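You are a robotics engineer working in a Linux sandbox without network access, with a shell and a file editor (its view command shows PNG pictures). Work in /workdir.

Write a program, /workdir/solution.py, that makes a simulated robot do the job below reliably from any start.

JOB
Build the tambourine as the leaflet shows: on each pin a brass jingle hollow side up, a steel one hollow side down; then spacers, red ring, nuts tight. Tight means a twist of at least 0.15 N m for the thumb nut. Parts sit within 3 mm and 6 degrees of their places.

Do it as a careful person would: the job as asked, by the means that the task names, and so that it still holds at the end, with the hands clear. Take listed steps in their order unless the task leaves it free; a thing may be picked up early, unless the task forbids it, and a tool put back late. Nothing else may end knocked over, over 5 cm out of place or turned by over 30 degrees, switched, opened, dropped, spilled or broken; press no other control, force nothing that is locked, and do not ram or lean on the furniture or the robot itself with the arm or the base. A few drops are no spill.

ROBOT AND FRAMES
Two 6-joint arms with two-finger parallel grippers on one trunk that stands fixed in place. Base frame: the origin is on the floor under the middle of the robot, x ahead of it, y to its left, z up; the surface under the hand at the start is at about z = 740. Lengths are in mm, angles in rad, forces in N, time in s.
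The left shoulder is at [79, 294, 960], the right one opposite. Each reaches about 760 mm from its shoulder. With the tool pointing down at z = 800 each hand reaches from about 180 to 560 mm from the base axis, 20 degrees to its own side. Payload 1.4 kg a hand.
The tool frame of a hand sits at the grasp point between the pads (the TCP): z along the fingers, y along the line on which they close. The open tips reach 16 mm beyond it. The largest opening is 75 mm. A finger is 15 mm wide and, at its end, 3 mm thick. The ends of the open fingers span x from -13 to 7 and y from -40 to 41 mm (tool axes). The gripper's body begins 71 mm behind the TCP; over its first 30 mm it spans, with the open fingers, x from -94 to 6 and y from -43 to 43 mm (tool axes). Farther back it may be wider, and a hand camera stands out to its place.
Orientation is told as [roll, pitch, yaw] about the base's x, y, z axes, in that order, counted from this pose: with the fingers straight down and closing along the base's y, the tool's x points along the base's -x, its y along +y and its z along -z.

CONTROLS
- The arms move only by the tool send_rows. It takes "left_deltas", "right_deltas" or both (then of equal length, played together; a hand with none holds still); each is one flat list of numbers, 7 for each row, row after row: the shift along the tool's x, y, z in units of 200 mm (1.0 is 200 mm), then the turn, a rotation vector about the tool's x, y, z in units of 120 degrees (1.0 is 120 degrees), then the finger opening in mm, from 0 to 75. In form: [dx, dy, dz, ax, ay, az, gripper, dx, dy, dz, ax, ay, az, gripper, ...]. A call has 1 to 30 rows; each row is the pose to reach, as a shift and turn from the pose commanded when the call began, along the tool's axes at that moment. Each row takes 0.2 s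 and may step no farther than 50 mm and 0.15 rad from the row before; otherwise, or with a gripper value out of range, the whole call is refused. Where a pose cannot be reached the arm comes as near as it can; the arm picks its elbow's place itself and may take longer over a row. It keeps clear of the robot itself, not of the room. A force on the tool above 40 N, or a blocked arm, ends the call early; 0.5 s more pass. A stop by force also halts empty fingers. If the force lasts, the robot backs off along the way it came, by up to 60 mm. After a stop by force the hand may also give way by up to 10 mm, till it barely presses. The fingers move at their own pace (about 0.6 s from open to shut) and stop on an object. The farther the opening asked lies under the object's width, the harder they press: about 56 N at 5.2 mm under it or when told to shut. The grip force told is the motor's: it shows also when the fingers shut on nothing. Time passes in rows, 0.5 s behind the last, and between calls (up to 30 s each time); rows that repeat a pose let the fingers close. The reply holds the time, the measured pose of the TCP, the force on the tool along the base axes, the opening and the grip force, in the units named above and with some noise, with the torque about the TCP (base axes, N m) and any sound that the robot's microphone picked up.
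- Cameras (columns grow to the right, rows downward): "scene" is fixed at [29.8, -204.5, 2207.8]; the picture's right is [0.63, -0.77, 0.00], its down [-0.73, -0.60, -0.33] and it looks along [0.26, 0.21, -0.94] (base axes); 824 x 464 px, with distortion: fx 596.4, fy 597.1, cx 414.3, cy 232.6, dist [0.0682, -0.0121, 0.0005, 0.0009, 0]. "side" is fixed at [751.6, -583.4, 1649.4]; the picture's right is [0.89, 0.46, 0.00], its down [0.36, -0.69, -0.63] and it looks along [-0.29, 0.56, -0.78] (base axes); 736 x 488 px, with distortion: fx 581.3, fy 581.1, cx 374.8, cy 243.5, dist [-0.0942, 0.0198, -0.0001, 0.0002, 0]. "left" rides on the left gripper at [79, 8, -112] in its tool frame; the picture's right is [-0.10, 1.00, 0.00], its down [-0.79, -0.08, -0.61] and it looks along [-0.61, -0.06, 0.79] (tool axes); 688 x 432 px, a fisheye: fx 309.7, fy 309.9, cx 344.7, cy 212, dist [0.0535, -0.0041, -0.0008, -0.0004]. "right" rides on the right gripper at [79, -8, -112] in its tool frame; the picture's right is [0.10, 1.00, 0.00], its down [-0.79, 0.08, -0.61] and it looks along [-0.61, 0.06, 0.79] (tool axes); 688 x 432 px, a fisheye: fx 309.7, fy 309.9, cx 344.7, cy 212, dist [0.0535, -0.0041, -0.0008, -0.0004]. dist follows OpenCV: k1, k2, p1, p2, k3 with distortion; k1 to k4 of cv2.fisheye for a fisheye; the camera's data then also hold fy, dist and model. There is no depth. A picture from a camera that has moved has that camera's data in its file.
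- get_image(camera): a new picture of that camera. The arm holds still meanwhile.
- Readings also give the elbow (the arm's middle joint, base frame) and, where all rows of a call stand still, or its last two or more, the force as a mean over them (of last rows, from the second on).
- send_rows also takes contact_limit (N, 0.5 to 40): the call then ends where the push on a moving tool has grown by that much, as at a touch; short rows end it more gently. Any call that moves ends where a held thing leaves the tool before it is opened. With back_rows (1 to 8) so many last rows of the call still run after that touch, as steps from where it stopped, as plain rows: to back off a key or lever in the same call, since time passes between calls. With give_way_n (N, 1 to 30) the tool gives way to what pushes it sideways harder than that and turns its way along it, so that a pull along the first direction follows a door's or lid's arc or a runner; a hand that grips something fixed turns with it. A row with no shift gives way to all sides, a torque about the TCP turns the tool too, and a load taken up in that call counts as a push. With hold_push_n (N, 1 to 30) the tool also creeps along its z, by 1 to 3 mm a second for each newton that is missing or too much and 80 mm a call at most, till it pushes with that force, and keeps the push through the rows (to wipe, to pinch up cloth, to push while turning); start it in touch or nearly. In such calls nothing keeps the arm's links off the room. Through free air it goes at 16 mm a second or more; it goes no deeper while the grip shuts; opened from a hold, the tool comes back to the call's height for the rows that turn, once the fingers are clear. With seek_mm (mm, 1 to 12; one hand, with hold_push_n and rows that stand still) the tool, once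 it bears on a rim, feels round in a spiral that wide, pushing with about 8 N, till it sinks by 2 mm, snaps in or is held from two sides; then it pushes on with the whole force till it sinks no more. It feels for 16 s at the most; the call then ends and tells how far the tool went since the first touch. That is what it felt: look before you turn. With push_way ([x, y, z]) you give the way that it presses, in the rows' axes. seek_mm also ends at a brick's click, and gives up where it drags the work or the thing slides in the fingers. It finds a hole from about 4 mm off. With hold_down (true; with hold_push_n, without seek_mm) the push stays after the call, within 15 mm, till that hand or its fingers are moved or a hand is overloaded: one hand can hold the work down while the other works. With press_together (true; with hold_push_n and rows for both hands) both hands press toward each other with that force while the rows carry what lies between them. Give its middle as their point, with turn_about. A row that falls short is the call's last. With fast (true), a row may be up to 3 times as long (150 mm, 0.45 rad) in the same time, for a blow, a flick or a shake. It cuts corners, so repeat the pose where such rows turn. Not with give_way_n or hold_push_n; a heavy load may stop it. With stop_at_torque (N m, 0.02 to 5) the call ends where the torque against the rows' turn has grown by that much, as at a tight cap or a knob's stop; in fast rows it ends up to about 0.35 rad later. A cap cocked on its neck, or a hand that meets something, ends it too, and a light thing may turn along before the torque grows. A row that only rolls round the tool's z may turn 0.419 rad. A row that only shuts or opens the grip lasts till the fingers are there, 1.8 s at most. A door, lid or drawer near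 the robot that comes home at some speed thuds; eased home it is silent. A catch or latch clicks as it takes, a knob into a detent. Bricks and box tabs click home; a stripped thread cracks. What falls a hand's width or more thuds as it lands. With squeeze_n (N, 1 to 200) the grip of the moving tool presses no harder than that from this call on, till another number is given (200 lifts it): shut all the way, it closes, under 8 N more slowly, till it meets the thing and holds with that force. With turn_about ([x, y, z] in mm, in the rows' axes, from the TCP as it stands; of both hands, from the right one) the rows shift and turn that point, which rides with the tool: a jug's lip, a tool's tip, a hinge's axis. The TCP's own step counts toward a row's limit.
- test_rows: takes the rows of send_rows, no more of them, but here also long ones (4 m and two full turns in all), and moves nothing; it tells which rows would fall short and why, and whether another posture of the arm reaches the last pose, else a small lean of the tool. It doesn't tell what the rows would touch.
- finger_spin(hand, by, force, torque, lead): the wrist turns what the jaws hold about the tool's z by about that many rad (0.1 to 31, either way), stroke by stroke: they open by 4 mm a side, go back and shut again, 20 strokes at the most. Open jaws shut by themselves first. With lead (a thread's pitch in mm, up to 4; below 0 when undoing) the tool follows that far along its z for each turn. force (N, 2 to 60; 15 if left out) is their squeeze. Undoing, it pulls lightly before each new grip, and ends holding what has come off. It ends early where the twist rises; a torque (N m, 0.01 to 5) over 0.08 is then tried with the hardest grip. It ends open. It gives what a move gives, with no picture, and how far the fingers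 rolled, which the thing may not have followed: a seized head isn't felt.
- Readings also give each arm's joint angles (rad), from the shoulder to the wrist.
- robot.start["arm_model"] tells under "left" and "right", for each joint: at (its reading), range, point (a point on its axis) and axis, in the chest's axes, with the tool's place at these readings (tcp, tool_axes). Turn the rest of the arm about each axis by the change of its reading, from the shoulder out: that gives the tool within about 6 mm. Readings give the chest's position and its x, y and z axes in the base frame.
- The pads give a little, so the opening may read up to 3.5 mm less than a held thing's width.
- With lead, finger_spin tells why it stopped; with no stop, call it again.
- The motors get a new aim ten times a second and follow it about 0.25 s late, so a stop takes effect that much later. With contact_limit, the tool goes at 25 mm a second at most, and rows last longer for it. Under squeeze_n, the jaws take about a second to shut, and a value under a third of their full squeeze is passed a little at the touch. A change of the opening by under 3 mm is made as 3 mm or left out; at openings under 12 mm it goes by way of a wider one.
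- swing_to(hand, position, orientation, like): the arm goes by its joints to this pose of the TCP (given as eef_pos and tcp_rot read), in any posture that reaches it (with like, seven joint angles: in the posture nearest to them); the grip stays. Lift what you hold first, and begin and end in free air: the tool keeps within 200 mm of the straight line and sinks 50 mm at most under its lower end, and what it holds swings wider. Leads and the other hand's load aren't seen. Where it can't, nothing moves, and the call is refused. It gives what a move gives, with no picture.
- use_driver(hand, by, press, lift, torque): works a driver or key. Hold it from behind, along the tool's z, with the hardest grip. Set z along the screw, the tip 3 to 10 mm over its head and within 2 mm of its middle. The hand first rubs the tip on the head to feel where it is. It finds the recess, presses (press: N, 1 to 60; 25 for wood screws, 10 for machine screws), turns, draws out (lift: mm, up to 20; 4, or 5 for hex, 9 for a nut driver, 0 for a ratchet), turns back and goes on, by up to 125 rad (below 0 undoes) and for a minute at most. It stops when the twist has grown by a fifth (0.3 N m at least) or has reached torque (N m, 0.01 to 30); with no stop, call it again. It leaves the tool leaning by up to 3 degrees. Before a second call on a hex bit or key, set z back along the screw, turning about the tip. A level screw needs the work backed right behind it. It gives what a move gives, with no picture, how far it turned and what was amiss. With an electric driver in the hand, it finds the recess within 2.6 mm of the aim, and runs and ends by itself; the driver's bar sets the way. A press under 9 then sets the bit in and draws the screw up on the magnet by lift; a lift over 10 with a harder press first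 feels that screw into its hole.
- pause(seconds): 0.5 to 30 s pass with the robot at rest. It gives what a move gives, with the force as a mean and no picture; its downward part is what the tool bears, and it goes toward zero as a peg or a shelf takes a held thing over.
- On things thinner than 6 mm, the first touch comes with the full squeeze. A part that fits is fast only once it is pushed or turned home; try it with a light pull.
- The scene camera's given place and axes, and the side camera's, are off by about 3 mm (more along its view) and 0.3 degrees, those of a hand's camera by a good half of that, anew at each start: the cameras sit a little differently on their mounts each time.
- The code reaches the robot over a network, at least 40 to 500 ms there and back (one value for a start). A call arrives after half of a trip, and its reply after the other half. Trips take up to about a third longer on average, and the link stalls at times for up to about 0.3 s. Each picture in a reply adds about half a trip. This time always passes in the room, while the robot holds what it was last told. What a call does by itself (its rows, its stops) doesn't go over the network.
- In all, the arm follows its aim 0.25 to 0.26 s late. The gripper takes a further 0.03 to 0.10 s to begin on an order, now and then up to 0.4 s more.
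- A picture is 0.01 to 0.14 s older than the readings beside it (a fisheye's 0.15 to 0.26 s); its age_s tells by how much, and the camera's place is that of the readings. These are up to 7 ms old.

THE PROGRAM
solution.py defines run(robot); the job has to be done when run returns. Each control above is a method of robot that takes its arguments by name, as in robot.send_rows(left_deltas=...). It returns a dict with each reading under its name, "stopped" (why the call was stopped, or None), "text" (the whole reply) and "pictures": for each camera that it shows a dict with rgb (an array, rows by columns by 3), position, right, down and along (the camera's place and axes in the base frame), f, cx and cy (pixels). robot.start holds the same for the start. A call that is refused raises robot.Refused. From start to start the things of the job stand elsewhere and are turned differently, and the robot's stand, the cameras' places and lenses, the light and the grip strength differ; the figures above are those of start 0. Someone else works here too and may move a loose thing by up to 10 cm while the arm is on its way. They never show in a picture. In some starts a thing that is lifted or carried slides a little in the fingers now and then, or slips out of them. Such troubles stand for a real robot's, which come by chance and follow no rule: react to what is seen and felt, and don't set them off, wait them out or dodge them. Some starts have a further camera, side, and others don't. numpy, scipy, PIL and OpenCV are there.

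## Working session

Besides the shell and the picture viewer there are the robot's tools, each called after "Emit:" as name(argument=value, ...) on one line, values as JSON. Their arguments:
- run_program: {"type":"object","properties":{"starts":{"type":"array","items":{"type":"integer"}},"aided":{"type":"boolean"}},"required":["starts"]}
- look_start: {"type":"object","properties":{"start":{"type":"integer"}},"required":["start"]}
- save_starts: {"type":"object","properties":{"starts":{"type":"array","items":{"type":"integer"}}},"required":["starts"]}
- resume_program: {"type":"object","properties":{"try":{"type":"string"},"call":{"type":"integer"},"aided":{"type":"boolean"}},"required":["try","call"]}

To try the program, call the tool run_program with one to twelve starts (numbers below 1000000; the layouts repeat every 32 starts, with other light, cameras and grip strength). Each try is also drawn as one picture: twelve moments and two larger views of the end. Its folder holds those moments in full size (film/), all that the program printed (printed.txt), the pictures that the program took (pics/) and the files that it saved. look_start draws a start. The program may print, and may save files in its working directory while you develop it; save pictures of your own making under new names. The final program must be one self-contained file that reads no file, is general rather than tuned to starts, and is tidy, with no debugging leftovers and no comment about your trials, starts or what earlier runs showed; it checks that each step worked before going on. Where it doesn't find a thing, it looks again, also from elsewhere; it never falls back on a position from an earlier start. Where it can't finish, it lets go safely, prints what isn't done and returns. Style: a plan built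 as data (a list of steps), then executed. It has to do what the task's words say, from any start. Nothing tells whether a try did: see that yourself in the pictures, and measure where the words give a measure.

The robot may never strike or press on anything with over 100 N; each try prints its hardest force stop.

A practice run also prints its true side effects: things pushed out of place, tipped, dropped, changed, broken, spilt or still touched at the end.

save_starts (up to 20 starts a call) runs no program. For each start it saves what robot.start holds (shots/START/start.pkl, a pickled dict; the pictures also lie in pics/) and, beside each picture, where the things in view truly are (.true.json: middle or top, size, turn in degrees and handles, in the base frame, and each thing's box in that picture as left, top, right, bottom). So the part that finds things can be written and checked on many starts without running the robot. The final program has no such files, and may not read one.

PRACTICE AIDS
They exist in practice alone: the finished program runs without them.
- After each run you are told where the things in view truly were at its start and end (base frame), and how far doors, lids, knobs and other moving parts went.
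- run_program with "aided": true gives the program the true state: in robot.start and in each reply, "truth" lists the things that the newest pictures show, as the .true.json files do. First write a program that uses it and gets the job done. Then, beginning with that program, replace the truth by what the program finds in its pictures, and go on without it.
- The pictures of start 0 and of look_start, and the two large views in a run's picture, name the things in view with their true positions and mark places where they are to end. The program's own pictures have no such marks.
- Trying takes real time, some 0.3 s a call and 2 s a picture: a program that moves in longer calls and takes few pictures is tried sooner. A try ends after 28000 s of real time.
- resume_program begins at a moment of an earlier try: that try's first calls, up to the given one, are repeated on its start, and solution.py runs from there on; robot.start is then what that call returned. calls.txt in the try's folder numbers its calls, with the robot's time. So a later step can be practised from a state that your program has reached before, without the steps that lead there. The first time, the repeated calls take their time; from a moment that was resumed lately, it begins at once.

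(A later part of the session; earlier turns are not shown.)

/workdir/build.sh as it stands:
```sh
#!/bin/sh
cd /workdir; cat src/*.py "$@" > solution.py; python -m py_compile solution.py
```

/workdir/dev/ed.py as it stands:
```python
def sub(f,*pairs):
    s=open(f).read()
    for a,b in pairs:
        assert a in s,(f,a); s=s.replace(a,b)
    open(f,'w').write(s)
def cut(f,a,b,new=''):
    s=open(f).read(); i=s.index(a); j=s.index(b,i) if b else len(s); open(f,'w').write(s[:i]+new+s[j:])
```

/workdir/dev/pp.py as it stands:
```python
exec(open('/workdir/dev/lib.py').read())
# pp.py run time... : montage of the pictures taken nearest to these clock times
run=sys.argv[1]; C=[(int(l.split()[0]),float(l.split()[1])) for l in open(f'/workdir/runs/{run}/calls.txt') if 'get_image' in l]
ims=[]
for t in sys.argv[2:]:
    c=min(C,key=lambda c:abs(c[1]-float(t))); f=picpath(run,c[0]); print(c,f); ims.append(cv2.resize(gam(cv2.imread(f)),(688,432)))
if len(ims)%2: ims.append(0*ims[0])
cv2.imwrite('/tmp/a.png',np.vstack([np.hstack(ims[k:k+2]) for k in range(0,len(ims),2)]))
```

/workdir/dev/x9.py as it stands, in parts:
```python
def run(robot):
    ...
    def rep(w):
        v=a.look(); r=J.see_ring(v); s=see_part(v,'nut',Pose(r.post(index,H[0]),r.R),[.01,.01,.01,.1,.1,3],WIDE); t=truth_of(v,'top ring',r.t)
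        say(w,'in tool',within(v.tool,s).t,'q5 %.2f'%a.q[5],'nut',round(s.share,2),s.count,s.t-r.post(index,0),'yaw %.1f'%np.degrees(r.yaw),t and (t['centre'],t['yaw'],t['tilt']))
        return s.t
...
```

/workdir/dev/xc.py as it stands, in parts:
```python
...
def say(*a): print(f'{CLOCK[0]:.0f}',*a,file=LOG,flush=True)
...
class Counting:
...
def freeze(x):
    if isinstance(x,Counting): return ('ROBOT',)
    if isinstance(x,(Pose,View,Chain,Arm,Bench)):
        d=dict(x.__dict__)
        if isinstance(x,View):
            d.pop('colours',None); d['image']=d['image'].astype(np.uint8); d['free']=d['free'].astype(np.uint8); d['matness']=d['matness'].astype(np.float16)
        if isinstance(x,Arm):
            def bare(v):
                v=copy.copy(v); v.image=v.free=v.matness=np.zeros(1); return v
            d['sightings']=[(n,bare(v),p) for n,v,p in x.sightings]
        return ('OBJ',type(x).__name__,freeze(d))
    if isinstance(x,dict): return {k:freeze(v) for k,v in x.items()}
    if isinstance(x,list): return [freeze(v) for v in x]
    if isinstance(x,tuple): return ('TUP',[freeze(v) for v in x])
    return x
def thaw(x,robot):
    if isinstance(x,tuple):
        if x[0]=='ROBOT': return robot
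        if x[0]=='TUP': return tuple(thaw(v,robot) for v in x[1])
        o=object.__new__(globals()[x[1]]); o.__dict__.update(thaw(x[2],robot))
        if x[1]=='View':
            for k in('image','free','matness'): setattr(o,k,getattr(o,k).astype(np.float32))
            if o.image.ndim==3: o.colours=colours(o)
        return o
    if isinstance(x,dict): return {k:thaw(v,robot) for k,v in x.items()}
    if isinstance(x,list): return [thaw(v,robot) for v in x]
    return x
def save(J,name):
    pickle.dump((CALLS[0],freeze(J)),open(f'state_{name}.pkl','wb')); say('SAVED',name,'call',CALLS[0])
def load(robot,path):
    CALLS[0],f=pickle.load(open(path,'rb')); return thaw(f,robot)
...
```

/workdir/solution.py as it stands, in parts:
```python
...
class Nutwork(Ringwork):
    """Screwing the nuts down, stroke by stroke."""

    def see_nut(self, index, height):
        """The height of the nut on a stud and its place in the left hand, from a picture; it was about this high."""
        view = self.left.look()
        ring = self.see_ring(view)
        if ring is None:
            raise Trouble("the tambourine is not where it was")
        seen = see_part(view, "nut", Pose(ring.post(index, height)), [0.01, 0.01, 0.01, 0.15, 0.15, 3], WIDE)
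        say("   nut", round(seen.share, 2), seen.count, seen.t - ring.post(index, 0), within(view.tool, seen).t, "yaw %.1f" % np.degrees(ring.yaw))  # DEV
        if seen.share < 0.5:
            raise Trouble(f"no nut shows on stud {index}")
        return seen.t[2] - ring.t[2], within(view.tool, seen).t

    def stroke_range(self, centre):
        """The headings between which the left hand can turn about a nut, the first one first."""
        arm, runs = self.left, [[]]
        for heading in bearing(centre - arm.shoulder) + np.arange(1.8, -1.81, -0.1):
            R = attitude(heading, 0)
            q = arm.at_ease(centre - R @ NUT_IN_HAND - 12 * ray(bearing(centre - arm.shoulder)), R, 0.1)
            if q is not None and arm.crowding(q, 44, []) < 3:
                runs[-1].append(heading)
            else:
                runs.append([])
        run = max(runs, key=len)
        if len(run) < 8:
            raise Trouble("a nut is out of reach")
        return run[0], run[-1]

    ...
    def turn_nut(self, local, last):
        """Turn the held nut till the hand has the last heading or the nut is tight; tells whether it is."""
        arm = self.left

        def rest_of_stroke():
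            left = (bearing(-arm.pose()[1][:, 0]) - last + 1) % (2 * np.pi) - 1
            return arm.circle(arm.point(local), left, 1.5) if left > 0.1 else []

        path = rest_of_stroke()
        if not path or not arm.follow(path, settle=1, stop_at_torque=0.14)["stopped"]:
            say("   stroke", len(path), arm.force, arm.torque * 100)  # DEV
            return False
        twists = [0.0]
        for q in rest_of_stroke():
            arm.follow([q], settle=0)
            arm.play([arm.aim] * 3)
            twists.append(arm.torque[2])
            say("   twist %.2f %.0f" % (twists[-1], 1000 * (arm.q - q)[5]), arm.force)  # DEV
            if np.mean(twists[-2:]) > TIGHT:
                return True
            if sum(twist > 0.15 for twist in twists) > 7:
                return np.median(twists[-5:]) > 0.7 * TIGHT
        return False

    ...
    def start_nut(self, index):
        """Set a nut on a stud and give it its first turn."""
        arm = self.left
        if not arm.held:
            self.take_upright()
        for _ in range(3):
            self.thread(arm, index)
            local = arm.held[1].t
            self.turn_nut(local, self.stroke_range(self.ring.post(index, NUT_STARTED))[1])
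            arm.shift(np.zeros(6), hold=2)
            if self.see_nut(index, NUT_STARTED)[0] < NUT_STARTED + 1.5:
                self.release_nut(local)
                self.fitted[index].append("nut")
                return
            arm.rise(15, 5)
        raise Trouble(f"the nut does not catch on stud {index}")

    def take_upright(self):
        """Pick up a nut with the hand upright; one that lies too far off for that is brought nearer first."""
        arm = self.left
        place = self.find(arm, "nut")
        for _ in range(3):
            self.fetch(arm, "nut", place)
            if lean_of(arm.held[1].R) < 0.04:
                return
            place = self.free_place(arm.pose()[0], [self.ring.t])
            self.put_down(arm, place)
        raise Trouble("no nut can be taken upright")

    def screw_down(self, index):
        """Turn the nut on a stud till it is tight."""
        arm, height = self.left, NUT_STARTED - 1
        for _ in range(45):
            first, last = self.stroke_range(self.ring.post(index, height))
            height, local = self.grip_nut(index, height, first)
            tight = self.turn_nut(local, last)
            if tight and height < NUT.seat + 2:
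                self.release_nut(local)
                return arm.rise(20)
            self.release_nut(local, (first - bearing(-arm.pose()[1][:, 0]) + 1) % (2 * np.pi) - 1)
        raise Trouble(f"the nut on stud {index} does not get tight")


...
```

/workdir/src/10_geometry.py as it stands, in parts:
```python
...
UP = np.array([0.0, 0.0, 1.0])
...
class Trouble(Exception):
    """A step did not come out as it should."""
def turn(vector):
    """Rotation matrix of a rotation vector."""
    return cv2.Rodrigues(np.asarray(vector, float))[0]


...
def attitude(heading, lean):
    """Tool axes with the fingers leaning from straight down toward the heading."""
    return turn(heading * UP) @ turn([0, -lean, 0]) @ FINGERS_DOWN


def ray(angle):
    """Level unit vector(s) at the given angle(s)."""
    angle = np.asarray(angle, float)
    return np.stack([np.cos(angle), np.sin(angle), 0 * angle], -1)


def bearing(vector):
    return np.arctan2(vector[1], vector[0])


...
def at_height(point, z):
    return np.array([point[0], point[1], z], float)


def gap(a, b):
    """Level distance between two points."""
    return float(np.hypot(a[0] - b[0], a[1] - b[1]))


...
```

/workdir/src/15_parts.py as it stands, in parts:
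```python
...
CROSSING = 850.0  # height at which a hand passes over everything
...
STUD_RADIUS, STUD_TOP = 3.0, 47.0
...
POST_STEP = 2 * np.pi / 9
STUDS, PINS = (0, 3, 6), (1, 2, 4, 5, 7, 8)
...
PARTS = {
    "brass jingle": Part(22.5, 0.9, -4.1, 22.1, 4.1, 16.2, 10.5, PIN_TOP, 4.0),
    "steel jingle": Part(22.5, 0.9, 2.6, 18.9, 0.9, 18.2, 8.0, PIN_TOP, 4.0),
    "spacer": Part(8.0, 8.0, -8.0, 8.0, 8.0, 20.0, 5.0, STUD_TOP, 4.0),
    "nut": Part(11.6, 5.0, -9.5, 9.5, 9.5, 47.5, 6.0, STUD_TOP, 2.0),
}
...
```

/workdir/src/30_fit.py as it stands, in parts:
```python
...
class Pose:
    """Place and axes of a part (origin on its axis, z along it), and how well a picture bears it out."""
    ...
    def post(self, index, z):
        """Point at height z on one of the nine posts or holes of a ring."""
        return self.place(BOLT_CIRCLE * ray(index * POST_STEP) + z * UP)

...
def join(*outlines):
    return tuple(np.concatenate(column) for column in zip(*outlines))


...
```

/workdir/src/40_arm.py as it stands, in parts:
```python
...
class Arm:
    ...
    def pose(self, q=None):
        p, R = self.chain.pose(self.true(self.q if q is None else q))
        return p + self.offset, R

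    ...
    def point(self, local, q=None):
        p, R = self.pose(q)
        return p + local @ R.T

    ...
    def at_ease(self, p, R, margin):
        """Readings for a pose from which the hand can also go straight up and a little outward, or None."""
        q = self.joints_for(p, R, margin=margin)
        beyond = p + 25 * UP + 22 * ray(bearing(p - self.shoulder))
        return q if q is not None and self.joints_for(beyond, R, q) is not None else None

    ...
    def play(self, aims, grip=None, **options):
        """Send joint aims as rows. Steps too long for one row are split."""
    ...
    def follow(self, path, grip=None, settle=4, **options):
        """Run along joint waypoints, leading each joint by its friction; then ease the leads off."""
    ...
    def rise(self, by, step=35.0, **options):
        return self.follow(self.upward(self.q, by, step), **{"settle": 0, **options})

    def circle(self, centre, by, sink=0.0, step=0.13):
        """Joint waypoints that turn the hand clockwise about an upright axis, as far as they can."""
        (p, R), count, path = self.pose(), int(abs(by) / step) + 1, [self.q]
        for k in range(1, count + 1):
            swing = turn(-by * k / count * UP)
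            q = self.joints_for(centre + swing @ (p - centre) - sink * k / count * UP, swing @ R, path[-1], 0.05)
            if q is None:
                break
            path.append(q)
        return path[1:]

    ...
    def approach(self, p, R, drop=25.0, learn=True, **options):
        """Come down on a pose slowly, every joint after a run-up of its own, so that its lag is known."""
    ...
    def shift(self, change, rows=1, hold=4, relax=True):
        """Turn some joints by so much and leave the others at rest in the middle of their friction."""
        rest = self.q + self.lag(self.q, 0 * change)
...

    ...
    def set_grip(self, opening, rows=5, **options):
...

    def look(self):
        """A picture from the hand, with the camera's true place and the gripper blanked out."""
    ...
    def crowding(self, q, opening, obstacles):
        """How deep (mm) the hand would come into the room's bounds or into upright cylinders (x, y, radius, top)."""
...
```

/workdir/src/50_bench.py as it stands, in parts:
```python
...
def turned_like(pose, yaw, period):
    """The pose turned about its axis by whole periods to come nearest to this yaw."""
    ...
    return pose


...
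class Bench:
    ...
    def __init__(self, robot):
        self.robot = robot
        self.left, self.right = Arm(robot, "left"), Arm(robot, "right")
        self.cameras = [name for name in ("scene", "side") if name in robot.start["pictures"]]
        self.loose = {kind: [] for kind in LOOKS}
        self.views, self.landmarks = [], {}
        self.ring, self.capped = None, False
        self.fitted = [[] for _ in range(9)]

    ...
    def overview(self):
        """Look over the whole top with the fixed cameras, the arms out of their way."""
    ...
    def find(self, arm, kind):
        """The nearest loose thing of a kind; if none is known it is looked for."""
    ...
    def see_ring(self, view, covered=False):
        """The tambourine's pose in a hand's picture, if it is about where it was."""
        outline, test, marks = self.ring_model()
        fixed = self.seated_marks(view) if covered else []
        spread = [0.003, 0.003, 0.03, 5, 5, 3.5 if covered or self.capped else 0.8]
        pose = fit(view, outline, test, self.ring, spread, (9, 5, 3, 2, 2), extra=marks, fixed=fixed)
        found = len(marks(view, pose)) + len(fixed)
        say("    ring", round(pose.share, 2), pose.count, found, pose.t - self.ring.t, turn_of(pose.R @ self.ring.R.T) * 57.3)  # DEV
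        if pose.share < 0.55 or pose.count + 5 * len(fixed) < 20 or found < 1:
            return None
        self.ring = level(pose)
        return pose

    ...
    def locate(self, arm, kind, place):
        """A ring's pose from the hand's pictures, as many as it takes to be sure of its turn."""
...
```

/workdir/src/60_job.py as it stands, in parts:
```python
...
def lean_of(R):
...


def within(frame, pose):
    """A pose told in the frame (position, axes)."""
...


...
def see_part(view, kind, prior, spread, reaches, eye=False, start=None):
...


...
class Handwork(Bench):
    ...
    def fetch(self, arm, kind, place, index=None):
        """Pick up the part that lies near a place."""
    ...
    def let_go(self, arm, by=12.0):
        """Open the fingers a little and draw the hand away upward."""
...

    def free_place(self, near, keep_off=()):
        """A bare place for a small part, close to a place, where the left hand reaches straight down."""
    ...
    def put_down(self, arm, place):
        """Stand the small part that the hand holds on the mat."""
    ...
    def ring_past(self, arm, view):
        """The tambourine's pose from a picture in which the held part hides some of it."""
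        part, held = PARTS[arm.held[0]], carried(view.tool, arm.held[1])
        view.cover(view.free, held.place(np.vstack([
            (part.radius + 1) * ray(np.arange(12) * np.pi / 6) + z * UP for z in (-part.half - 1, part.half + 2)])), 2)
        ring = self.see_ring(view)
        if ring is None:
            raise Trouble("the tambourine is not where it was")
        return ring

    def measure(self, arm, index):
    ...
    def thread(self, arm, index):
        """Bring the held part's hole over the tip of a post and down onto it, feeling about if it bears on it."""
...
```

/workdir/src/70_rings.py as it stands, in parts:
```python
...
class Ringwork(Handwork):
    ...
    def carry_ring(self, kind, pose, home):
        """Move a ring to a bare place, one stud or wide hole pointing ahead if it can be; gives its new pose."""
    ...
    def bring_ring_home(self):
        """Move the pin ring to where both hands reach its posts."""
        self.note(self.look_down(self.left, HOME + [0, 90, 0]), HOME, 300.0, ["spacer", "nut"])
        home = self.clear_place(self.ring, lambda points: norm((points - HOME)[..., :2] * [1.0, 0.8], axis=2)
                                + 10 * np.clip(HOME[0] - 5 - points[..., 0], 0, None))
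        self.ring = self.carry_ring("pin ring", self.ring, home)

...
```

Emit:
resume_program(try="024_start28", call=433, aided=true)

```text
start 28: the program ran to its end; ended at 1226 s after 157 calls; force stops 0; side effects: none; picture: runs/029_start28/film.png
truly, at the start (base frame, mm): pin ring middle [450.0, 118.0, 763.0], turned -90.0 degrees; top ring middle [605.0, 392.0, 745.0], turned 2.0 degrees; brass jingle middle [423.0, -121.0, 761.0], turned -70.0 degrees; steel jingle middle [569.0, -68.0, 761.0], turned -70.0 degrees; brass jingle middle [449.0, -194.0, 761.0], turned -70.0 degrees; steel jingle middle [596.0, -142.0, 761.0], turned -70.0 degrees; brass jingle middle [475.0, -268.0, 761.0], turned -70.0 degrees; steel jingle middle [622.0, -215.0, 761.0], turned -70.0 degrees; brass jingle middle [496.0, -95.0, 761.0], turned -70.0 degrees; steel jingle middle [643.0, -42.0, 761.0], turned -70.0 degrees; brass jingle middle [522.0, -168.0, 761.0], turned -70.0 degrees; steel jingle middle [669.0, -116.0, 761.0], turned -70.0 degrees; brass jingle middle [548.0, -242.0, 761.0], turned -70.0 degrees; steel jingle middle [695.0, -189.0, 761.0], turned -70.0 degrees; spacer middle [659.0, 220.0, 748.0], turned -109.0 degrees; spacer middle [607.0, 131.0, 748.0], turned -130.0 degrees
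truly, at the end (base frame, mm): pin ring middle [363.0, 33.0, 763.0], turned -99.0 degrees; top ring middle [363.0, 33.0, 773.0], turned -99.0 degrees; brass jingle middle [392.0, 116.0, 755.0], turned -156.0 degrees; steel jingle middle [392.0, 116.0, 760.0], turned -152.0 degrees; brass jingle middle [439.0, 77.0, 755.0], turned -161.0 degrees; steel jingle middle [439.0, 78.0, 760.0], turned 23.0 degrees; steel jingle middle [420.0, -34.0, 760.0], turned 1.0 degrees; brass jingle middle [364.0, -56.0, 755.0], turned 132.0 degrees; steel jingle middle [364.0, -55.0, 760.0], turned 12.0 degrees; brass jingle middle [287.0, 75.0, 755.0], turned -67.0 degrees; steel jingle middle [287.0, 75.0, 760.0], turned 36.0 degrees; brass jingle middle [277.0, 16.0, 755.0], turned -71.0 degrees; steel jingle middle [277.0, 15.0, 760.0], turned 12.0 degrees; spacer middle [308.0, -36.0, 760.0], turned 117.0 degrees; spacer middle [332.0, 115.0, 760.0], turned 111.0 degrees; spacer middle [450.0, 19.0, 760.0], turned 152.0 degrees
```

```bash
cd /workdir; cut -c1-140 runs/029_start28/log.txt | grep -vE " ring |approach|nudge"; cp runs/022_start28/state_home.pkl runs/029_start28/
```

```text
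0 STEP start_nut (0,) 0 call 433
881   fetch left nut [390. 525.] lean 0.0 1.0 92 [ 1.8  0.2 -2.5] None
885   around 1.0 92 [-1.8  1.5  0.9] [ 2.5 -2.6  0. ]
890   around 0.99 91 [ 0.6  0.1 -0.2] [-0.  -0.2  1.7]
893   closed 22.3 [-1.1  0.2 12.7]
902     held 1.4 34 [-1.2 -0.8 12.2] [-2.6 -1. ]
902    hover [55.9 10.9 15.7] [ 5.9 -6.2 25.3]
910    dip 8 [-1.5  0.6 -1.1] [-1.7  1.6  3.7]
910    contact [-1.4 -0.  -0.3] 1.0 [-0.  -0.1  0.1]
912     held 1.4 35 [-1.  -0.8 11.9] [-0.8  0.3]
915    dip 8 [-0.5  1.2 -3.5] [-2.1  1.3  3.9]
915    contact [ 0.   0.6 -3. ] 1.0 [-0.1 -0.1  0. ]
923    stroke 28 [ 0.  -0.2  0.8] [-7. -3.  2.]
924    nut 0.97 34 [-0.   0.1 52.7] [-0.4 -0.3 11. ] yaw 6.5
928 STEP screw_down (0,) 0 call 460
939    nut 0.95 87 [-0.2  0.1 52.9] [ 2.7  1.5 14.2] yaw 6.5
943    nut 0.92 85 [-0.2  0.1 53. ] [-0.3 -3.3 11.1] yaw 6.6
948    nut 0.97 89 [-0.2  0.1 52.9] [-1.3 -0.3 12.8] yaw 6.5
957    stroke 28 [-1.4 -0.2  1.5] [-23.  -3.   2.]
966    nut 0.89 82 [-0.3  0.1 52.4] [-0.7  0.4 17.4] yaw 5.4
970    nut 0.93 86 [-0.3  0.1 52.4] [-0.3 -1.6 13.6] yaw 5.3
979    stroke 28 [-0.6 -0.5  1.4] [-14.  -3.   4.]
989    nut 0.96 88 [-0.2  0.2 51.7] [ 0.3 -1.6 15.7] yaw 4.5
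1000    stroke 28 [ 0.9 -0.1  1.8] [-6.  1.  1.]
1010    nut 0.99 91 [-0.2  0.1 51.1] [-0.3 -0.8 15.5] yaw 3.4
1021    stroke 28 [-0.2  0.5  1.7] [-10.  -2.   0.]
1031    nut 0.98 90 [-0.3  0.2 50.7] [ 0.3 -1.2 14.3] yaw 3.2
1040    stroke 28 [ 0.5 -0.3  1.1] [-7. -2.  1.]
1049    nut 0.98 90 [-0.2  0.2 50. ] [ 0.1 -1.6 14.9] yaw 1.9
1058    stroke 28 [ 0.9 -0.9  3.5] [-22.  -9.   5.]
1067    nut 0.97 89 [-0.4  0.2 49.5] [ 0.6 -3.2 15.7] yaw 0.7
1072    nut 0.96 88 [-0.4  0.2 49.6] [-0.8 -0.6 12.9] yaw 0.8
1084    stroke 28 [ 0.8 -1.   1.6] [-14.  -4.   0.]
1094    nut 0.83 76 [-0.3  0.1 48.9] [ 0.3 -1.9 15.5] yaw -0.5
1100    stroke 12 [-4.   1.8  0. ] [21. -6.  2.]
1109    nut 0.91 84 [-0.2  0.1 48.4] [-0.5 -2.6 14.1] yaw -2.1
1115    stroke 11 [ 1.2 -0.6  0.9] [32.  5.  1.]
1123    nut 0.96 88 [ 0.  -0.1 47.6] [-0.9 -0.1 16. ] yaw -2.1
1129    stroke 10 [-1.5  0.8  0.4] [ 0. -1.  4.]
1137    nut 0.96 88 [ 0.1 -0.2 47.5] [ 0.2 -1.1 16. ] yaw -2.9
1143    stroke 11 [-2.6  1.5 -0.3] [-7. -8.  1.]
1152    nut 0.92 85 [ 0.2 -0.2 47.1] [-1.   0.3 17.1] yaw -3.4
1156    nut 1.0 92 [ 0.1 -0.1 47.4] [-1.2 -1.2 12.9] yaw -3.4
1162    stroke 10 [-5.7  3.2 -0.3] [-11. -26.   3.]
1170    nut 0.96 88 [ 0.2 -0.2 47.1] [ 0.4 -2.5 15. ] yaw -4.7
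1176    stroke 10 [-0.3 -0.2  0.5] [20.  0.  2.]
1184    nut 0.91 84 [ 0.1 -0.2 47. ] [ 0.3  1.2 16.4] yaw -4.6
1189    stroke 9 [-1.2 -0.6 -1. ] [7. 9. 4.]
1197    nut 0.34 31 [ 0.2 -0.2 43.6] [-1.4 -1.6 18.5] yaw -5.1
1197 TROUBLE no nut shows on stud 0
1197 STEP screw_down (0,) 1 call 571
1201    nut 0.96 88 [ 0.4 -0.3 46.5] [ 1.7  1.8 21.7] yaw -6.3
1205    nut 0.9 83 [ 0.3 -0.3 46.7] [ 0.5  2.6 12.5] yaw -6.5
1210 ADRIFT left stopped in row 7 (left hand): the torque grew by the amount asked; the commanded pose is now the measured one "1222.0]\nlef
1212    twist 0.13 71 [-3.8  2.4  1.2]
1214    twist 0.20 79 [-3.5  2.4  0.6]
1216    twist 0.25 93 [-2.   1.9  0.8]
1225    nut 0.18 17 [ 0.1 -0.1 41.8] [-3.4 -2.8 20.2] yaw -6.1
1225 TROUBLE no nut shows on stud 0
```

```bash
cd /workdir && grep -E "^(1197|1201|1205|1225|1189|1184) " runs/029_start28/log.txt | cut -c1-150; python dev/pp.py 029_start28 1184 1197 1201 1225
```

```text
1184   approach left [ -0.4   4.1 -12.6   9.8   1.    1.3] [ 1.1 -0.2  1.1]
1184     ring 0.95 220 3 [-0.3  0.1 -2.2] [ 0.1 -0.   0.1]
1184    nut 0.91 84 [ 0.1 -0.2 47. ] [ 0.3  1.2 16.4] yaw -4.6
1189    stroke 9 [-1.2 -0.6 -1. ] [7. 9. 4.]
1197   approach left [-2.1  3.7 -5.9  3.8 -1.  -0.9] [ 0.8  0.5 -0.3]
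1197     ring 0.95 224 3 [ 2.6  2.  -2.3] [ 0.1  0.  -0.4]
1197    nut 0.34 31 [ 0.2 -0.2 43.6] [-1.4 -1.6 18.5] yaw -5.1
1197 TROUBLE no nut shows on stud 0
1197 STEP screw_down (0,) 1 call 571
1201   approach left [ -1.9   4.3 -10.2  -0.6  -1.1  -1. ] [ 2.7 -0.7  0.6]
1201     ring 0.95 226 3 [ 0.3  0.5 -2.1] [ 0.1  0.  -1.3]
1201    nut 0.96 88 [ 0.4 -0.3 46.5] [ 1.7  1.8 21.7] yaw -6.3
1205   approach left [  1.1   6.9 -11.9   1.4   2.8   0.5] [ 1.9 -1.2 -0.4]
1205     ring 0.95 217 3 [-0.9 -0.2 -2.2] [ 0.2  0.  -0.2]
1205    nut 0.9 83 [ 0.3 -0.3 46.7] [ 0.5  2.6 12.5] yaw -6.5
1225   approach left [ 2.2 -2.4  5.1 -4.8  3.2 -1. ] [-0.5 -0.3 -0.3]
1225     ring 0.94 231 3 [ 3.3  1.4 -2.6] [0.1 0.  0.4]
1225    nut 0.18 17 [ 0.1 -0.1 41.8] [-3.4 -2.8 20.2] yaw -6.1
1225 TROUBLE no nut shows on stud 0
(564, 1183.8) /workdir/runs/029_start28/pics/624_left.png
(571, 1197.1) /workdir/runs/029_start28/pics/631_left.png
(573, 1201.4) /workdir/runs/029_start28/pics/633_left.png
(590, 1225.5) /workdir/runs/029_start28/pics/651_left.png
```

View /tmp/a.png

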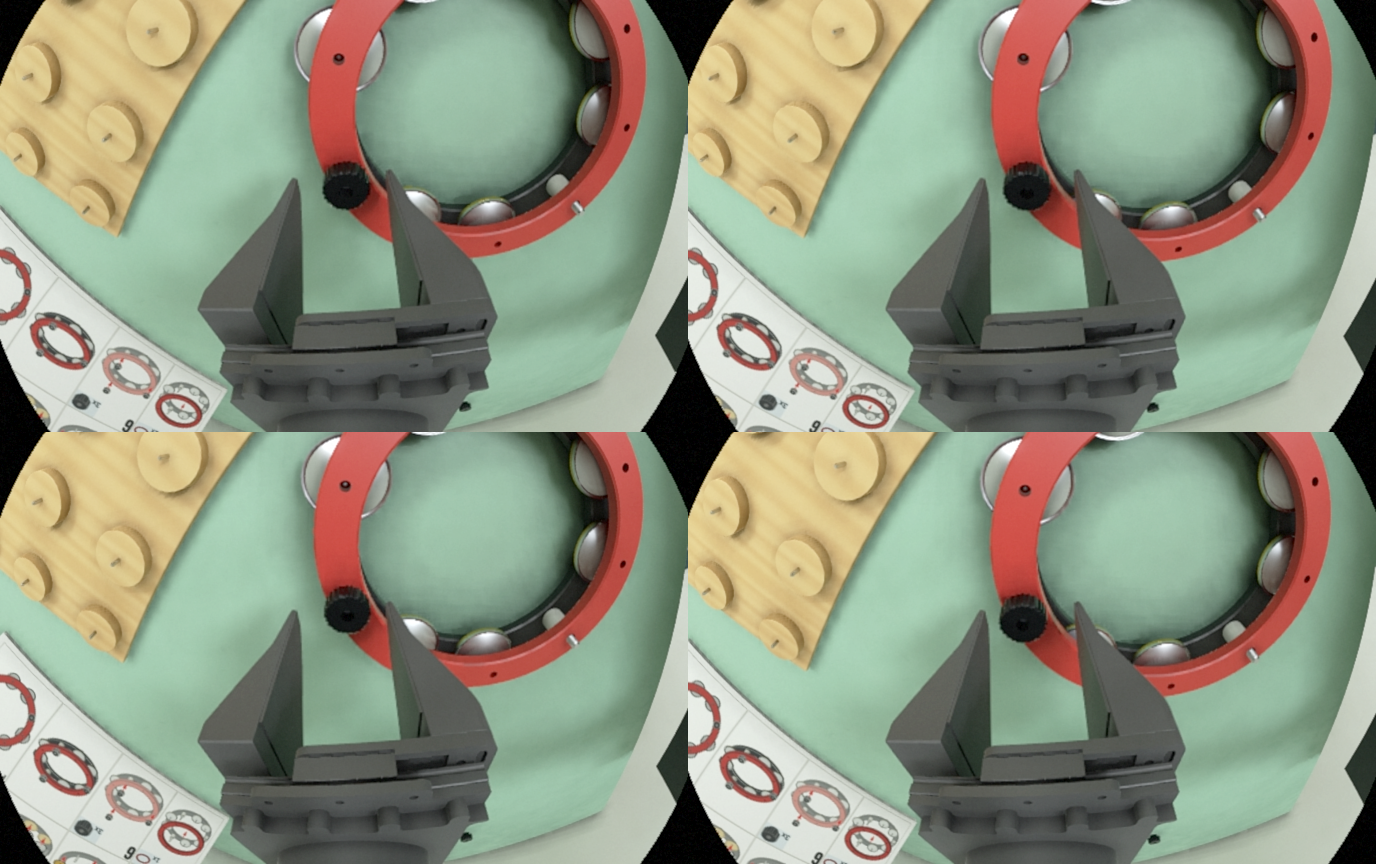

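```bash
cd /workdir && python - <<'E'
exec(open('dev/ed.py').read())
sub('src/40_arm.py',("def circle(self, centre, by, sink=0.0, step=0.13):","def circle(self, centre, by, shift, step=0.13):"),
("clockwise about an upright axis, as far as they can.","clockwise about an upright axis while that shifts, as far as they can."),
("swing @ (p - centre) - sink * k / count * UP,","swing @ (p - centre) + shift * k / count,"))
sub('src/70_rings.py',('''        self.ring = self.carry_ring("pin ring", self.ring, home)''','''        self.ring = turned_like(self.carry_ring("pin ring", self.ring, home), 0.2, 3 * POST_STEP)'''))
E
cat > src/80_nuts.py <<'E'


# ----------------------------------------------------------------------------------------- the nuts

NUT = PARTS["nut"]
NUT_STARTED = STUD_TOP - NUT.mouth - 3.3  # height of a nut that rests on the start of its thread
NUT_IN_HAND = np.array([0.0, 0.0, 13.0])
TIGHT = 0.36  # twist (N m) to be read at the wrist; this allows for what the joints' friction adds


def heading_of(arm):
    return bearing(-arm.pose()[1][:, 0])


def clockwise(start, end):
    """The clockwise turn from one heading to another."""
    return (start - end + 1) % (2 * np.pi) - 1


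class Nutwork(Ringwork):
    """Screwing the nuts down, stroke by stroke."""

    def see_nut(self, index, height):
        """Where a picture from the left hand shows the nut on a stud, and its height; it was about this high."""
        view = self.left.look()
        ring = self.see_ring(view)
        if ring is None:
            raise Trouble("the tambourine is not where it was")
        for start in (height, NUT.seat, NUT.seat + 3, NUT_STARTED):
            seen = see_part(view, "nut", Pose(ring.post(index, start)), [0.01, 0.01, 0.01, 0.2, 0.2, 2], (4, 3, 2, 2))
            say("   nut", round(seen.share, 2), seen.count, seen.t - ring.post(index, 0), within(view.tool, seen).t, ring.t, "yaw %.1f" % np.degrees(ring.yaw))  # DEV
            if seen.share > 0.6:
                return seen.t, seen.t[2] - ring.t[2]
        self.fitted[index].remove("nut")
        raise Trouble(f"no nut shows on stud {index}")

    def stroke_range(self, centre):
        """The first and the last heading of the longest stroke that the left hand can make about a nut."""
        arm, runs = self.left, [[]]
        facing = bearing(centre - arm.shoulder)
        for heading in facing + np.arange(1.8, -1.81, -0.1):
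            R = attitude(heading, 0)
            q = arm.at_ease(centre - R @ NUT_IN_HAND - 12 * ray(facing), R, 0.1)
            if q is not None and arm.crowding(q, 44, []) < 3:
                runs[-1].append(heading)
            else:
                runs.append([])
        run = max(runs, key=len)
        if len(run) < 6:
            raise Trouble("a nut is out of reach")
        return run[0], run[-1]

    def grip_nut(self, index, centre, height, heading):
        """Shut the left hand on the nut on a stud. Gives the nut's place and its height as they are seen."""
        arm, R = self.left, attitude(heading, 0)
        for slack in (1.0, 1.15, 1.3, 1.45):
            arm.approach(centre - R @ NUT_IN_HAND, R, drop=12, grip=44)
            centre, height = self.see_nut(index, height)
            if (np.abs(within(arm.pose(), Pose(centre)).t - NUT_IN_HAND) < slack * np.array([2.5, 3, 3.5])).all():
                arm.set_grip(0, squeeze_n=200)
                if abs(arm.opening - 2 * NUT.radius + 1) > 3:
                    break
                return centre, height
        raise Trouble(f"the fingers miss the nut on stud {index}")

    def turn_nut(self, local, last, drag):
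        """Turn the held nut, bearing on it lightly, till the hand has the last heading; tells if it got tight."""
        arm = self.left
        path = arm.circle(arm.point(local), clockwise(heading_of(arm), last), drag - 2.5 * UP)
        if not path or not arm.follow(path, settle=1, stop_at_torque=0.14)["stopped"]:
            say("   stroke", len(path), drag, arm.force, arm.torque * 100)  # DEV
            return False
        twists = [0.0]
        for q in arm.circle(arm.point(local), max(clockwise(heading_of(arm), last), 0), -2.5 * UP):
            arm.follow([q], settle=0)
            arm.play([arm.aim] * 3)
            twists.append(arm.torque[2])
            say("   twist %.2f %.0f" % (twists[-1], 1000 * (arm.q - q)[5]), arm.force)  # DEV
            if np.mean(twists[-2:]) > TIGHT:
                return True
            if sum(twist > 0.15 for twist in twists) > 7:
                return np.median(twists[-5:]) > 0.7 * TIGHT
        return False

    def release_nut(self, local, heading):
        """Let go of a nut on its stud and lift the hand, turning it back to this heading."""
        arm = self.left
        arm.shift(np.zeros(6), hold=0)
        arm.set_grip(44, 3)
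        arm.follow(arm.circle(arm.point(local), -clockwise(heading, heading_of(arm)), 14 * UP, 0.28), settle=0,
                   fast=True)

    def take_upright(self):
        """Pick up a nut with the hand upright; one that lies too far off for that is brought nearer first."""
        arm = self.left
        place = self.find(arm, "nut")
        for _ in range(3):
            self.fetch(arm, "nut", place)
            if lean_of(arm.held[1].R) < 0.04:
                return
            place = self.free_place(arm.pose()[0], [self.ring.t])
            self.put_down(arm, place)
        raise Trouble("no nut can be taken upright")

    def start_nut(self, index):
        """Set a nut on a stud and give it its first turn."""
        arm = self.left
        if not arm.held:
            self.take_upright()
        first, last = self.stroke_range(self.ring.post(index, NUT_STARTED))
        self.thread(arm, index)
        local, arm.held = arm.held[1].t * [1, 0, 1], None
        self.fitted[index].append("nut")
        self.turn_nut(local, last, np.zeros(3))
        self.release_nut(local, first)

    def fasten(self, index):
        """Screw a nut onto a stud till it is tight. The strokes also keep the stud where the hand turns freely."""
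        arm = self.left
        if "nut" not in self.fitted[index]:
            self.start_nut(index)
        height = NUT_STARTED
        centre = self.ring.post(index, height)
        keep = centre - max(0.0, gap(centre, arm.shoulder) - 445) * ray(bearing(centre - arm.shoulder))
        for _ in range(40):
            first, last = self.stroke_range(centre)
            centre, height = self.grip_nut(index, centre, height, first)
            local = within(arm.pose(), Pose(centre)).t * [1, 0, 1]
            drag = at_height(keep - centre, 0) * min(0.7, 4 / (gap(keep, centre) + 1e-6))
            if self.turn_nut(local, last, drag) and height < NUT.seat + 2:
                self.release_nut(local, heading_of(arm))
                return
            self.release_nut(local, first)
        raise Trouble(f"the nut on stud {index} does not get tight")
E
cat > src/90_plan.py <<'E'


# ----------------------------------------------------------------------------------------- the plan

class Job(Nutwork):
    """All the steps of the job, and the way back to a known state after one has gone wrong."""

    def stand_back(self):
        """Free the hands from what they do not carry, and lift them."""
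        for arm in (self.left, self.right):
            if arm.held and arm.opening < 4:
                arm.held = None
            if arm.pose()[0][2] < CROSSING - 25:
                if not arm.held and arm.grip < 1:
                    self.let_go(arm, 20)
                else:
                    arm.rise(30, 8)

    def recover(self):
        """Take stock after a step has gone wrong."""
        self.stand_back()
        self.overview()
        if self.ring and self.ring_lost:
            self.ring = self.locate(self.right if self.left.held else self.left, "pin ring", self.ring.t)
            self.ring_lost = False

    def finish(self):
        self.overview()


Step = namedtuple("Step", "what action arguments")
ATTEMPTS = 5
PLAN = [
    Step("find the pin ring", Job.learn_ring, ()),
    Step("move the pin ring within reach of both hands", Job.bring_ring_home, ()),
    *(Step(f"calibrate the {side} arm on the pin ring", Job.learn_arm, (side,)) for side in ("left", "right")),
    *(Step(f"put a {kind} on pin {index}", Job.slip_on, (kind, index))
      for kind in ("brass jingle", "steel jingle") for index in PINS),
    *(Step(f"put a spacer on stud {index}", Job.slip_on, ("spacer", index)) for index in STUDS),
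    Step("put the red ring on", Job.cap, ()),
    *(Step(f"screw a nut tight on stud {index}", Job.fasten, (index,)) for index in STUDS),
    *(Step(f"try the nut on stud {index} again", Job.fasten, (index,)) for index in STUDS),
    Step("draw the hands back", Job.finish, ()),
]


def perform(job, step):
    """Carry out a step, taking stock and trying again where it goes wrong; tells whether it worked."""
    for attempt in range(ATTEMPTS):
        say("STEP", step.what, attempt, "call", CALLS[0])  # DEV
        try:
            if attempt:
                job.recover()
            step.action(job, *step.arguments)
            return True
        except (Trouble, job.robot.Refused) as trouble:
            print(f"{step.what}: {trouble}")
            say("TROUBLE", trouble)  # DEV
    return False


def run(robot):
    job = Job(robot)
    for number, step in enumerate(PLAN):
        if not perform(job, step):
            job.stand_back()
            print("not done:", "; ".join(step.what for step in PLAN[number:]))
            return
    print("the tambourine is built")
E
python - <<'E'
exec(open('/workdir/dev/ed.py').read())
sub('/workdir/src/50_bench.py',("self.ring, self.capped = None, False","self.ring, self.ring_lost, self.capped = None, False, False"),
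("""        if pose.share < 0.55 or pose.count + 5 * len(fixed) < 20 or found < 1:
            return None
""","""        if pose.share < 0.55 or pose.count + 5 * len(fixed) < 20 or found < 1:
            self.ring_lost = True
            raise Trouble("the tambourine is not where it was")
"""),("""pose in a hand's picture, if it is about where it was.""","""pose in a hand's picture; it has to be about where it was."""))
sub('/workdir/src/60_job.py',("""        ring = self.see_ring(view)
        if ring is None:
            raise Trouble("the tambourine is not where it was")
        return ring
""","""        return self.see_ring(view)
"""))
sub('/workdir/src/70_rings.py',("""        if ring is None:
            raise Trouble("the tambourine is not where it was")
""",""))
sub('/workdir/src/80_nuts.py',("""        if ring is None:
            raise Trouble("the tambourine is not where it was")
""",""))
E
cat > dev/xr.py <<'E'
def run(robot):
    robot=Counting(robot); first=0
    s=open('/workdir/dev/from.txt').read().split()
    if s:
        J=load(robot,f'/workdir/runs/{s[0]}/state_{s[1]}.pkl'); first=int(s[2]) if len(s)>2 else int(s[1]); J.__dict__.setdefault('ring_lost',False)
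    else: J=Job(robot)
    last=int(s[3]) if len(s)>3 else 99
    for n,step in enumerate(PLAN):
        if n<first or n>last: continue
        if n==4: save(J,'home')
        elif n>0:
            keep=J.views; J.views=keep[-2:]; save(J,n); J.views=keep
        if not perform(J,step):
            J.stand_back(); say('GAVE UP',n); return
    say('DONE')
E
: > dev/from.txt; ./build.sh dev/xc.py dev/xr.py; ls -la runs/024_start28/*.pkl; df -h /workdir | tail -1; du -sh runs
```

```text
-rw-r--r-- 1 agent agent     3396 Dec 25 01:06 runs/024_start28/records.pkl
-rw-r--r-- 1 agent agent 17949317 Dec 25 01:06 runs/024_start28/state_cap.pkl
-rw-r--r-- 1 agent agent  9882314 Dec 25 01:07 runs/024_start28/state_home.pkl
-rw-r--r-- 1 agent agent 17947803 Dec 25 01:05 runs/024_start28/state_spacers.pkl
/dev/vda        252G  3.4G   78G   5% /
1.7G	runs
```

```bash
cd /workdir && python - <<'E'
exec(open('dev/ed.py').read())
sub('dev/xc.py',("d['image']=d['image'].astype(np.uint8); d['free']=d['free'].astype(np.uint8); d['matness']=d['matness'].astype(np.float16)",
"""
            if d['image'].ndim==3:
                d['image']=cv2.imencode('.jpg',d['image'].astype(np.uint8))[1].tobytes(); d['free']=cv2.imencode('.png',d['free'].astype(np.uint8))[1].tobytes(); d['matness']=cv2.imencode('.jpg',np.clip(d['matness']*30+170,0,255).astype(np.uint8))[1].tobytes()"""),
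("""            for k in('image','free','matness'): setattr""","""            if isinstance(o.image,bytes):
                o.image,o.free,o.matness=(cv2.imdecode(np.frombuffer(b,np.uint8),-1) for b in(o.image,o.free,o.matness)); o.matness=(o.matness-170.)/30
            for k in('image','free','matness'): setattr"""))
sub('dev/xr.py',("        elif n>0:\n            keep=J.views; J.views=keep[-2:]; save(J,n); J.views=keep\n","        if n>0: save(J,n)\n"))
E
./build.sh dev/xc.py dev/xr.py
```

```text
(no output)
```

Emit:
run_program(starts=[101,102], aided=true)

```text
start 101: the program ran to its end; ended at 594 s after 297 calls; force stops 0; side effects: tb steel2 is still touched; picture: runs/030_start101/film.png
truly, at the start (base frame, mm): pin ring middle [586.0, -29.0, 763.0], turned -89.0 degrees; top ring middle [578.0, 245.0, 745.0], turned -95.0 degrees; brass jingle middle [386.0, -254.0, 761.0], turned -76.0 degrees; steel jingle middle [537.0, -215.0, 761.0], turned -76.0 degrees; brass jingle middle [406.0, -329.0, 761.0], turned -76.0 degrees; steel jingle middle [557.0, -290.0, 761.0], turned -76.0 degrees; brass jingle middle [425.0, -405.0, 761.0], turned -76.0 degrees; steel jingle middle [576.0, -366.0, 761.0], turned -76.0 degrees; brass jingle middle [462.0, -234.0, 761.0], turned -76.0 degrees; steel jingle middle [613.0, -195.0, 761.0], turned -76.0 degrees; brass jingle middle [481.0, -310.0, 761.0], turned -76.0 degrees; steel jingle middle [632.0, -271.0, 761.0], turned -76.0 degrees; brass jingle middle [501.0, -385.0, 761.0], turned -76.0 degrees; steel jingle middle [652.0, -346.0, 761.0], turned -76.0 degrees; spacer middle [431.0, 304.0, 748.0], turned -47.0 degrees; spacer middle [270.0, 252.0, 748.0], turned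 117.0 degrees
truly, at the end (base frame, mm): pin ring middle [333.0, 35.0, 763.0], turned -98.0 degrees; top ring middle [578.0, 245.0, 745.0], turned -95.0 degrees; brass jingle middle [255.0, 76.0, 755.0], turned 11.0 degrees; steel jingle middle [538.0, -213.0, 761.0], turned -76.0 degrees; brass jingle middle [360.0, 118.0, 755.0], turned -124.0 degrees; steel jingle middle [216.0, -418.0, 948.0], turned -15.0 degrees; brass jingle middle [407.0, 82.0, 755.0], turned -74.0 degrees; steel jingle middle [576.0, -364.0, 761.0], turned -76.0 degrees; brass jingle middle [247.0, 16.0, 755.0], turned 12.0 degrees; steel jingle middle [407.0, 82.0, 760.0], turned 43.0 degrees; brass jingle middle [337.0, -53.0, 755.0], turned 62.0 degrees; steel jingle middle [633.0, -270.0, 761.0], turned -76.0 degrees; brass jingle middle [392.0, -30.0, 755.0], turned 20.0 degrees; steel jingle middle [652.0, -345.0, 761.0], turned -76.0 degrees; spacer middle [431.0, 304.0, 748.0], turned -47.0 degrees; spacer middle [270.0, 252.0, 748.0], turned 117.0 degrees
put a steel jingle on pin 2: the steel jingle does not go onto post 2
put a steel jingle on pin 2: post 2 is out of reach
put a steel jingle on pin 2: post 2 is out of reach
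put a steel jingle on pin 2: post 2 is out of reach
put a steel jingle on pin 2: post 2 is out of reach

start 102: the program ran to its end; ended at 770 s after 389 calls; force stops 0; side effects: tb steel5 is still touched; picture: runs/030_start102/film.png
truly, at the start (base frame, mm): pin ring middle [512.0, 142.0, 763.0], turned -95.0 degrees; top ring middle [576.0, 472.0, 745.0], turned 19.0 degrees; brass jingle middle [347.0, -57.0, 761.0], turned -93.0 degrees; steel jingle middle [503.0, -66.0, 761.0], turned -93.0 degrees; brass jingle middle [343.0, -134.0, 761.0], turned -93.0 degrees; steel jingle middle [498.0, -144.0, 761.0], turned -93.0 degrees; brass jingle middle [338.0, -212.0, 761.0], turned -93.0 degrees; steel jingle middle [494.0, -222.0, 761.0], turned -93.0 degrees; brass jingle middle [425.0, -61.0, 761.0], turned -93.0 degrees; steel jingle middle [581.0, -70.0, 761.0], turned -93.0 degrees; brass jingle middle [421.0, -139.0, 761.0], turned -93.0 degrees; steel jingle middle [576.0, -148.0, 761.0], turned -93.0 degrees; brass jingle middle [416.0, -217.0, 761.0], turned -93.0 degrees; steel jingle middle [572.0, -226.0, 761.0], turned -93.0 degrees; spacer middle [728.0, 64.0, 748.0], turned -96.0 degrees; spacer middle [375.0, 238.0, 748.0], turned 31.0 degrees
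truly, at the end (base frame, mm): pin ring middle [335.0, 101.0, 763.0], turned -78.0 degrees; top ring middle [576.0, 472.0, 745.0], turned 19.0 degrees; brass jingle middle [388.0, 170.0, 755.0], turned -114.0 degrees; steel jingle middle [248.0, 111.0, 760.0], turned -136.0 degrees; brass jingle middle [261.0, 53.0, 755.0], turned -33.0 degrees; steel jingle middle [331.0, 188.0, 760.0], turned -15.0 degrees; brass jingle middle [248.0, 112.0, 755.0], turned -18.0 degrees; steel jingle middle [388.0, 170.0, 760.0], turned -78.0 degrees; brass jingle middle [331.0, 189.0, 755.0], turned 83.0 degrees; steel jingle middle [581.0, -71.0, 761.0], turned -94.0 degrees; brass jingle middle [413.0, 60.0, 755.0], turned -24.0 degrees; steel jingle middle [426.0, 12.0, 836.0], turned 33.0 degrees; brass jingle middle [368.0, 19.0, 755.0], turned 41.0 degrees; steel jingle middle [261.0, 53.0, 760.0], turned -19.0 degrees; spacer middle [728.0, 64.0, 748.0], turned -96.0 degrees; spacer middle [375.0, 238.0, 748.0], turned 31.0 degrees
put a steel jingle on pin 4: the steel jingle does not go onto post 4
put a steel jingle on pin 7: the tambourine is not where it was
put a steel jingle on pin 7: the tambourine is not where it was
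put a steel jingle on pin 7: it found no way there; nothing moved
put a steel jingle on pin 7: it found no way there; nothing moved
put a steel jingle on pin 7: it found no way there; nothing moved
```

```bash
cd /workdir; for r in runs/030_*; do echo $r; grep -E "TROUBLE|DONE|GAVE|STEP.* [1-9] call|STEP (find|put the red|screw|try|put a spacer on stud 0)" $r/log.txt | cut -c1-140; done
```

```text
runs/030_start101
0 STEP find the pin ring 0 call 0
575 TROUBLE the steel jingle does not go onto post 2
575 STEP put a steel jingle on pin 2 1 call 287
582 TROUBLE post 2 is out of reach
582 STEP put a steel jingle on pin 2 2 call 291
582 TROUBLE post 2 is out of reach
582 STEP put a steel jingle on pin 2 3 call 293
582 TROUBLE post 2 is out of reach
582 STEP put a steel jingle on pin 2 4 call 295
582 TROUBLE post 2 is out of reach
582 GAVE UP 11
runs/030_start102
0 STEP find the pin ring 0 call 0
556 TROUBLE the steel jingle does not go onto post 4
556 STEP put a steel jingle on pin 4 1 call 279
687 TROUBLE the tambourine is not where it was
687 STEP put a steel jingle on pin 7 1 call 352
768 TROUBLE the tambourine is not where it was
768 STEP put a steel jingle on pin 7 2 call 385
769 TROUBLE it found no way there; nothing moved
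769 STEP put a steel jingle on pin 7 3 call 387
769 TROUBLE it found no way there; nothing moved
769 STEP put a steel jingle on pin 7 4 call 388
769 TROUBLE it found no way there; nothing moved
769 GAVE UP 14
```

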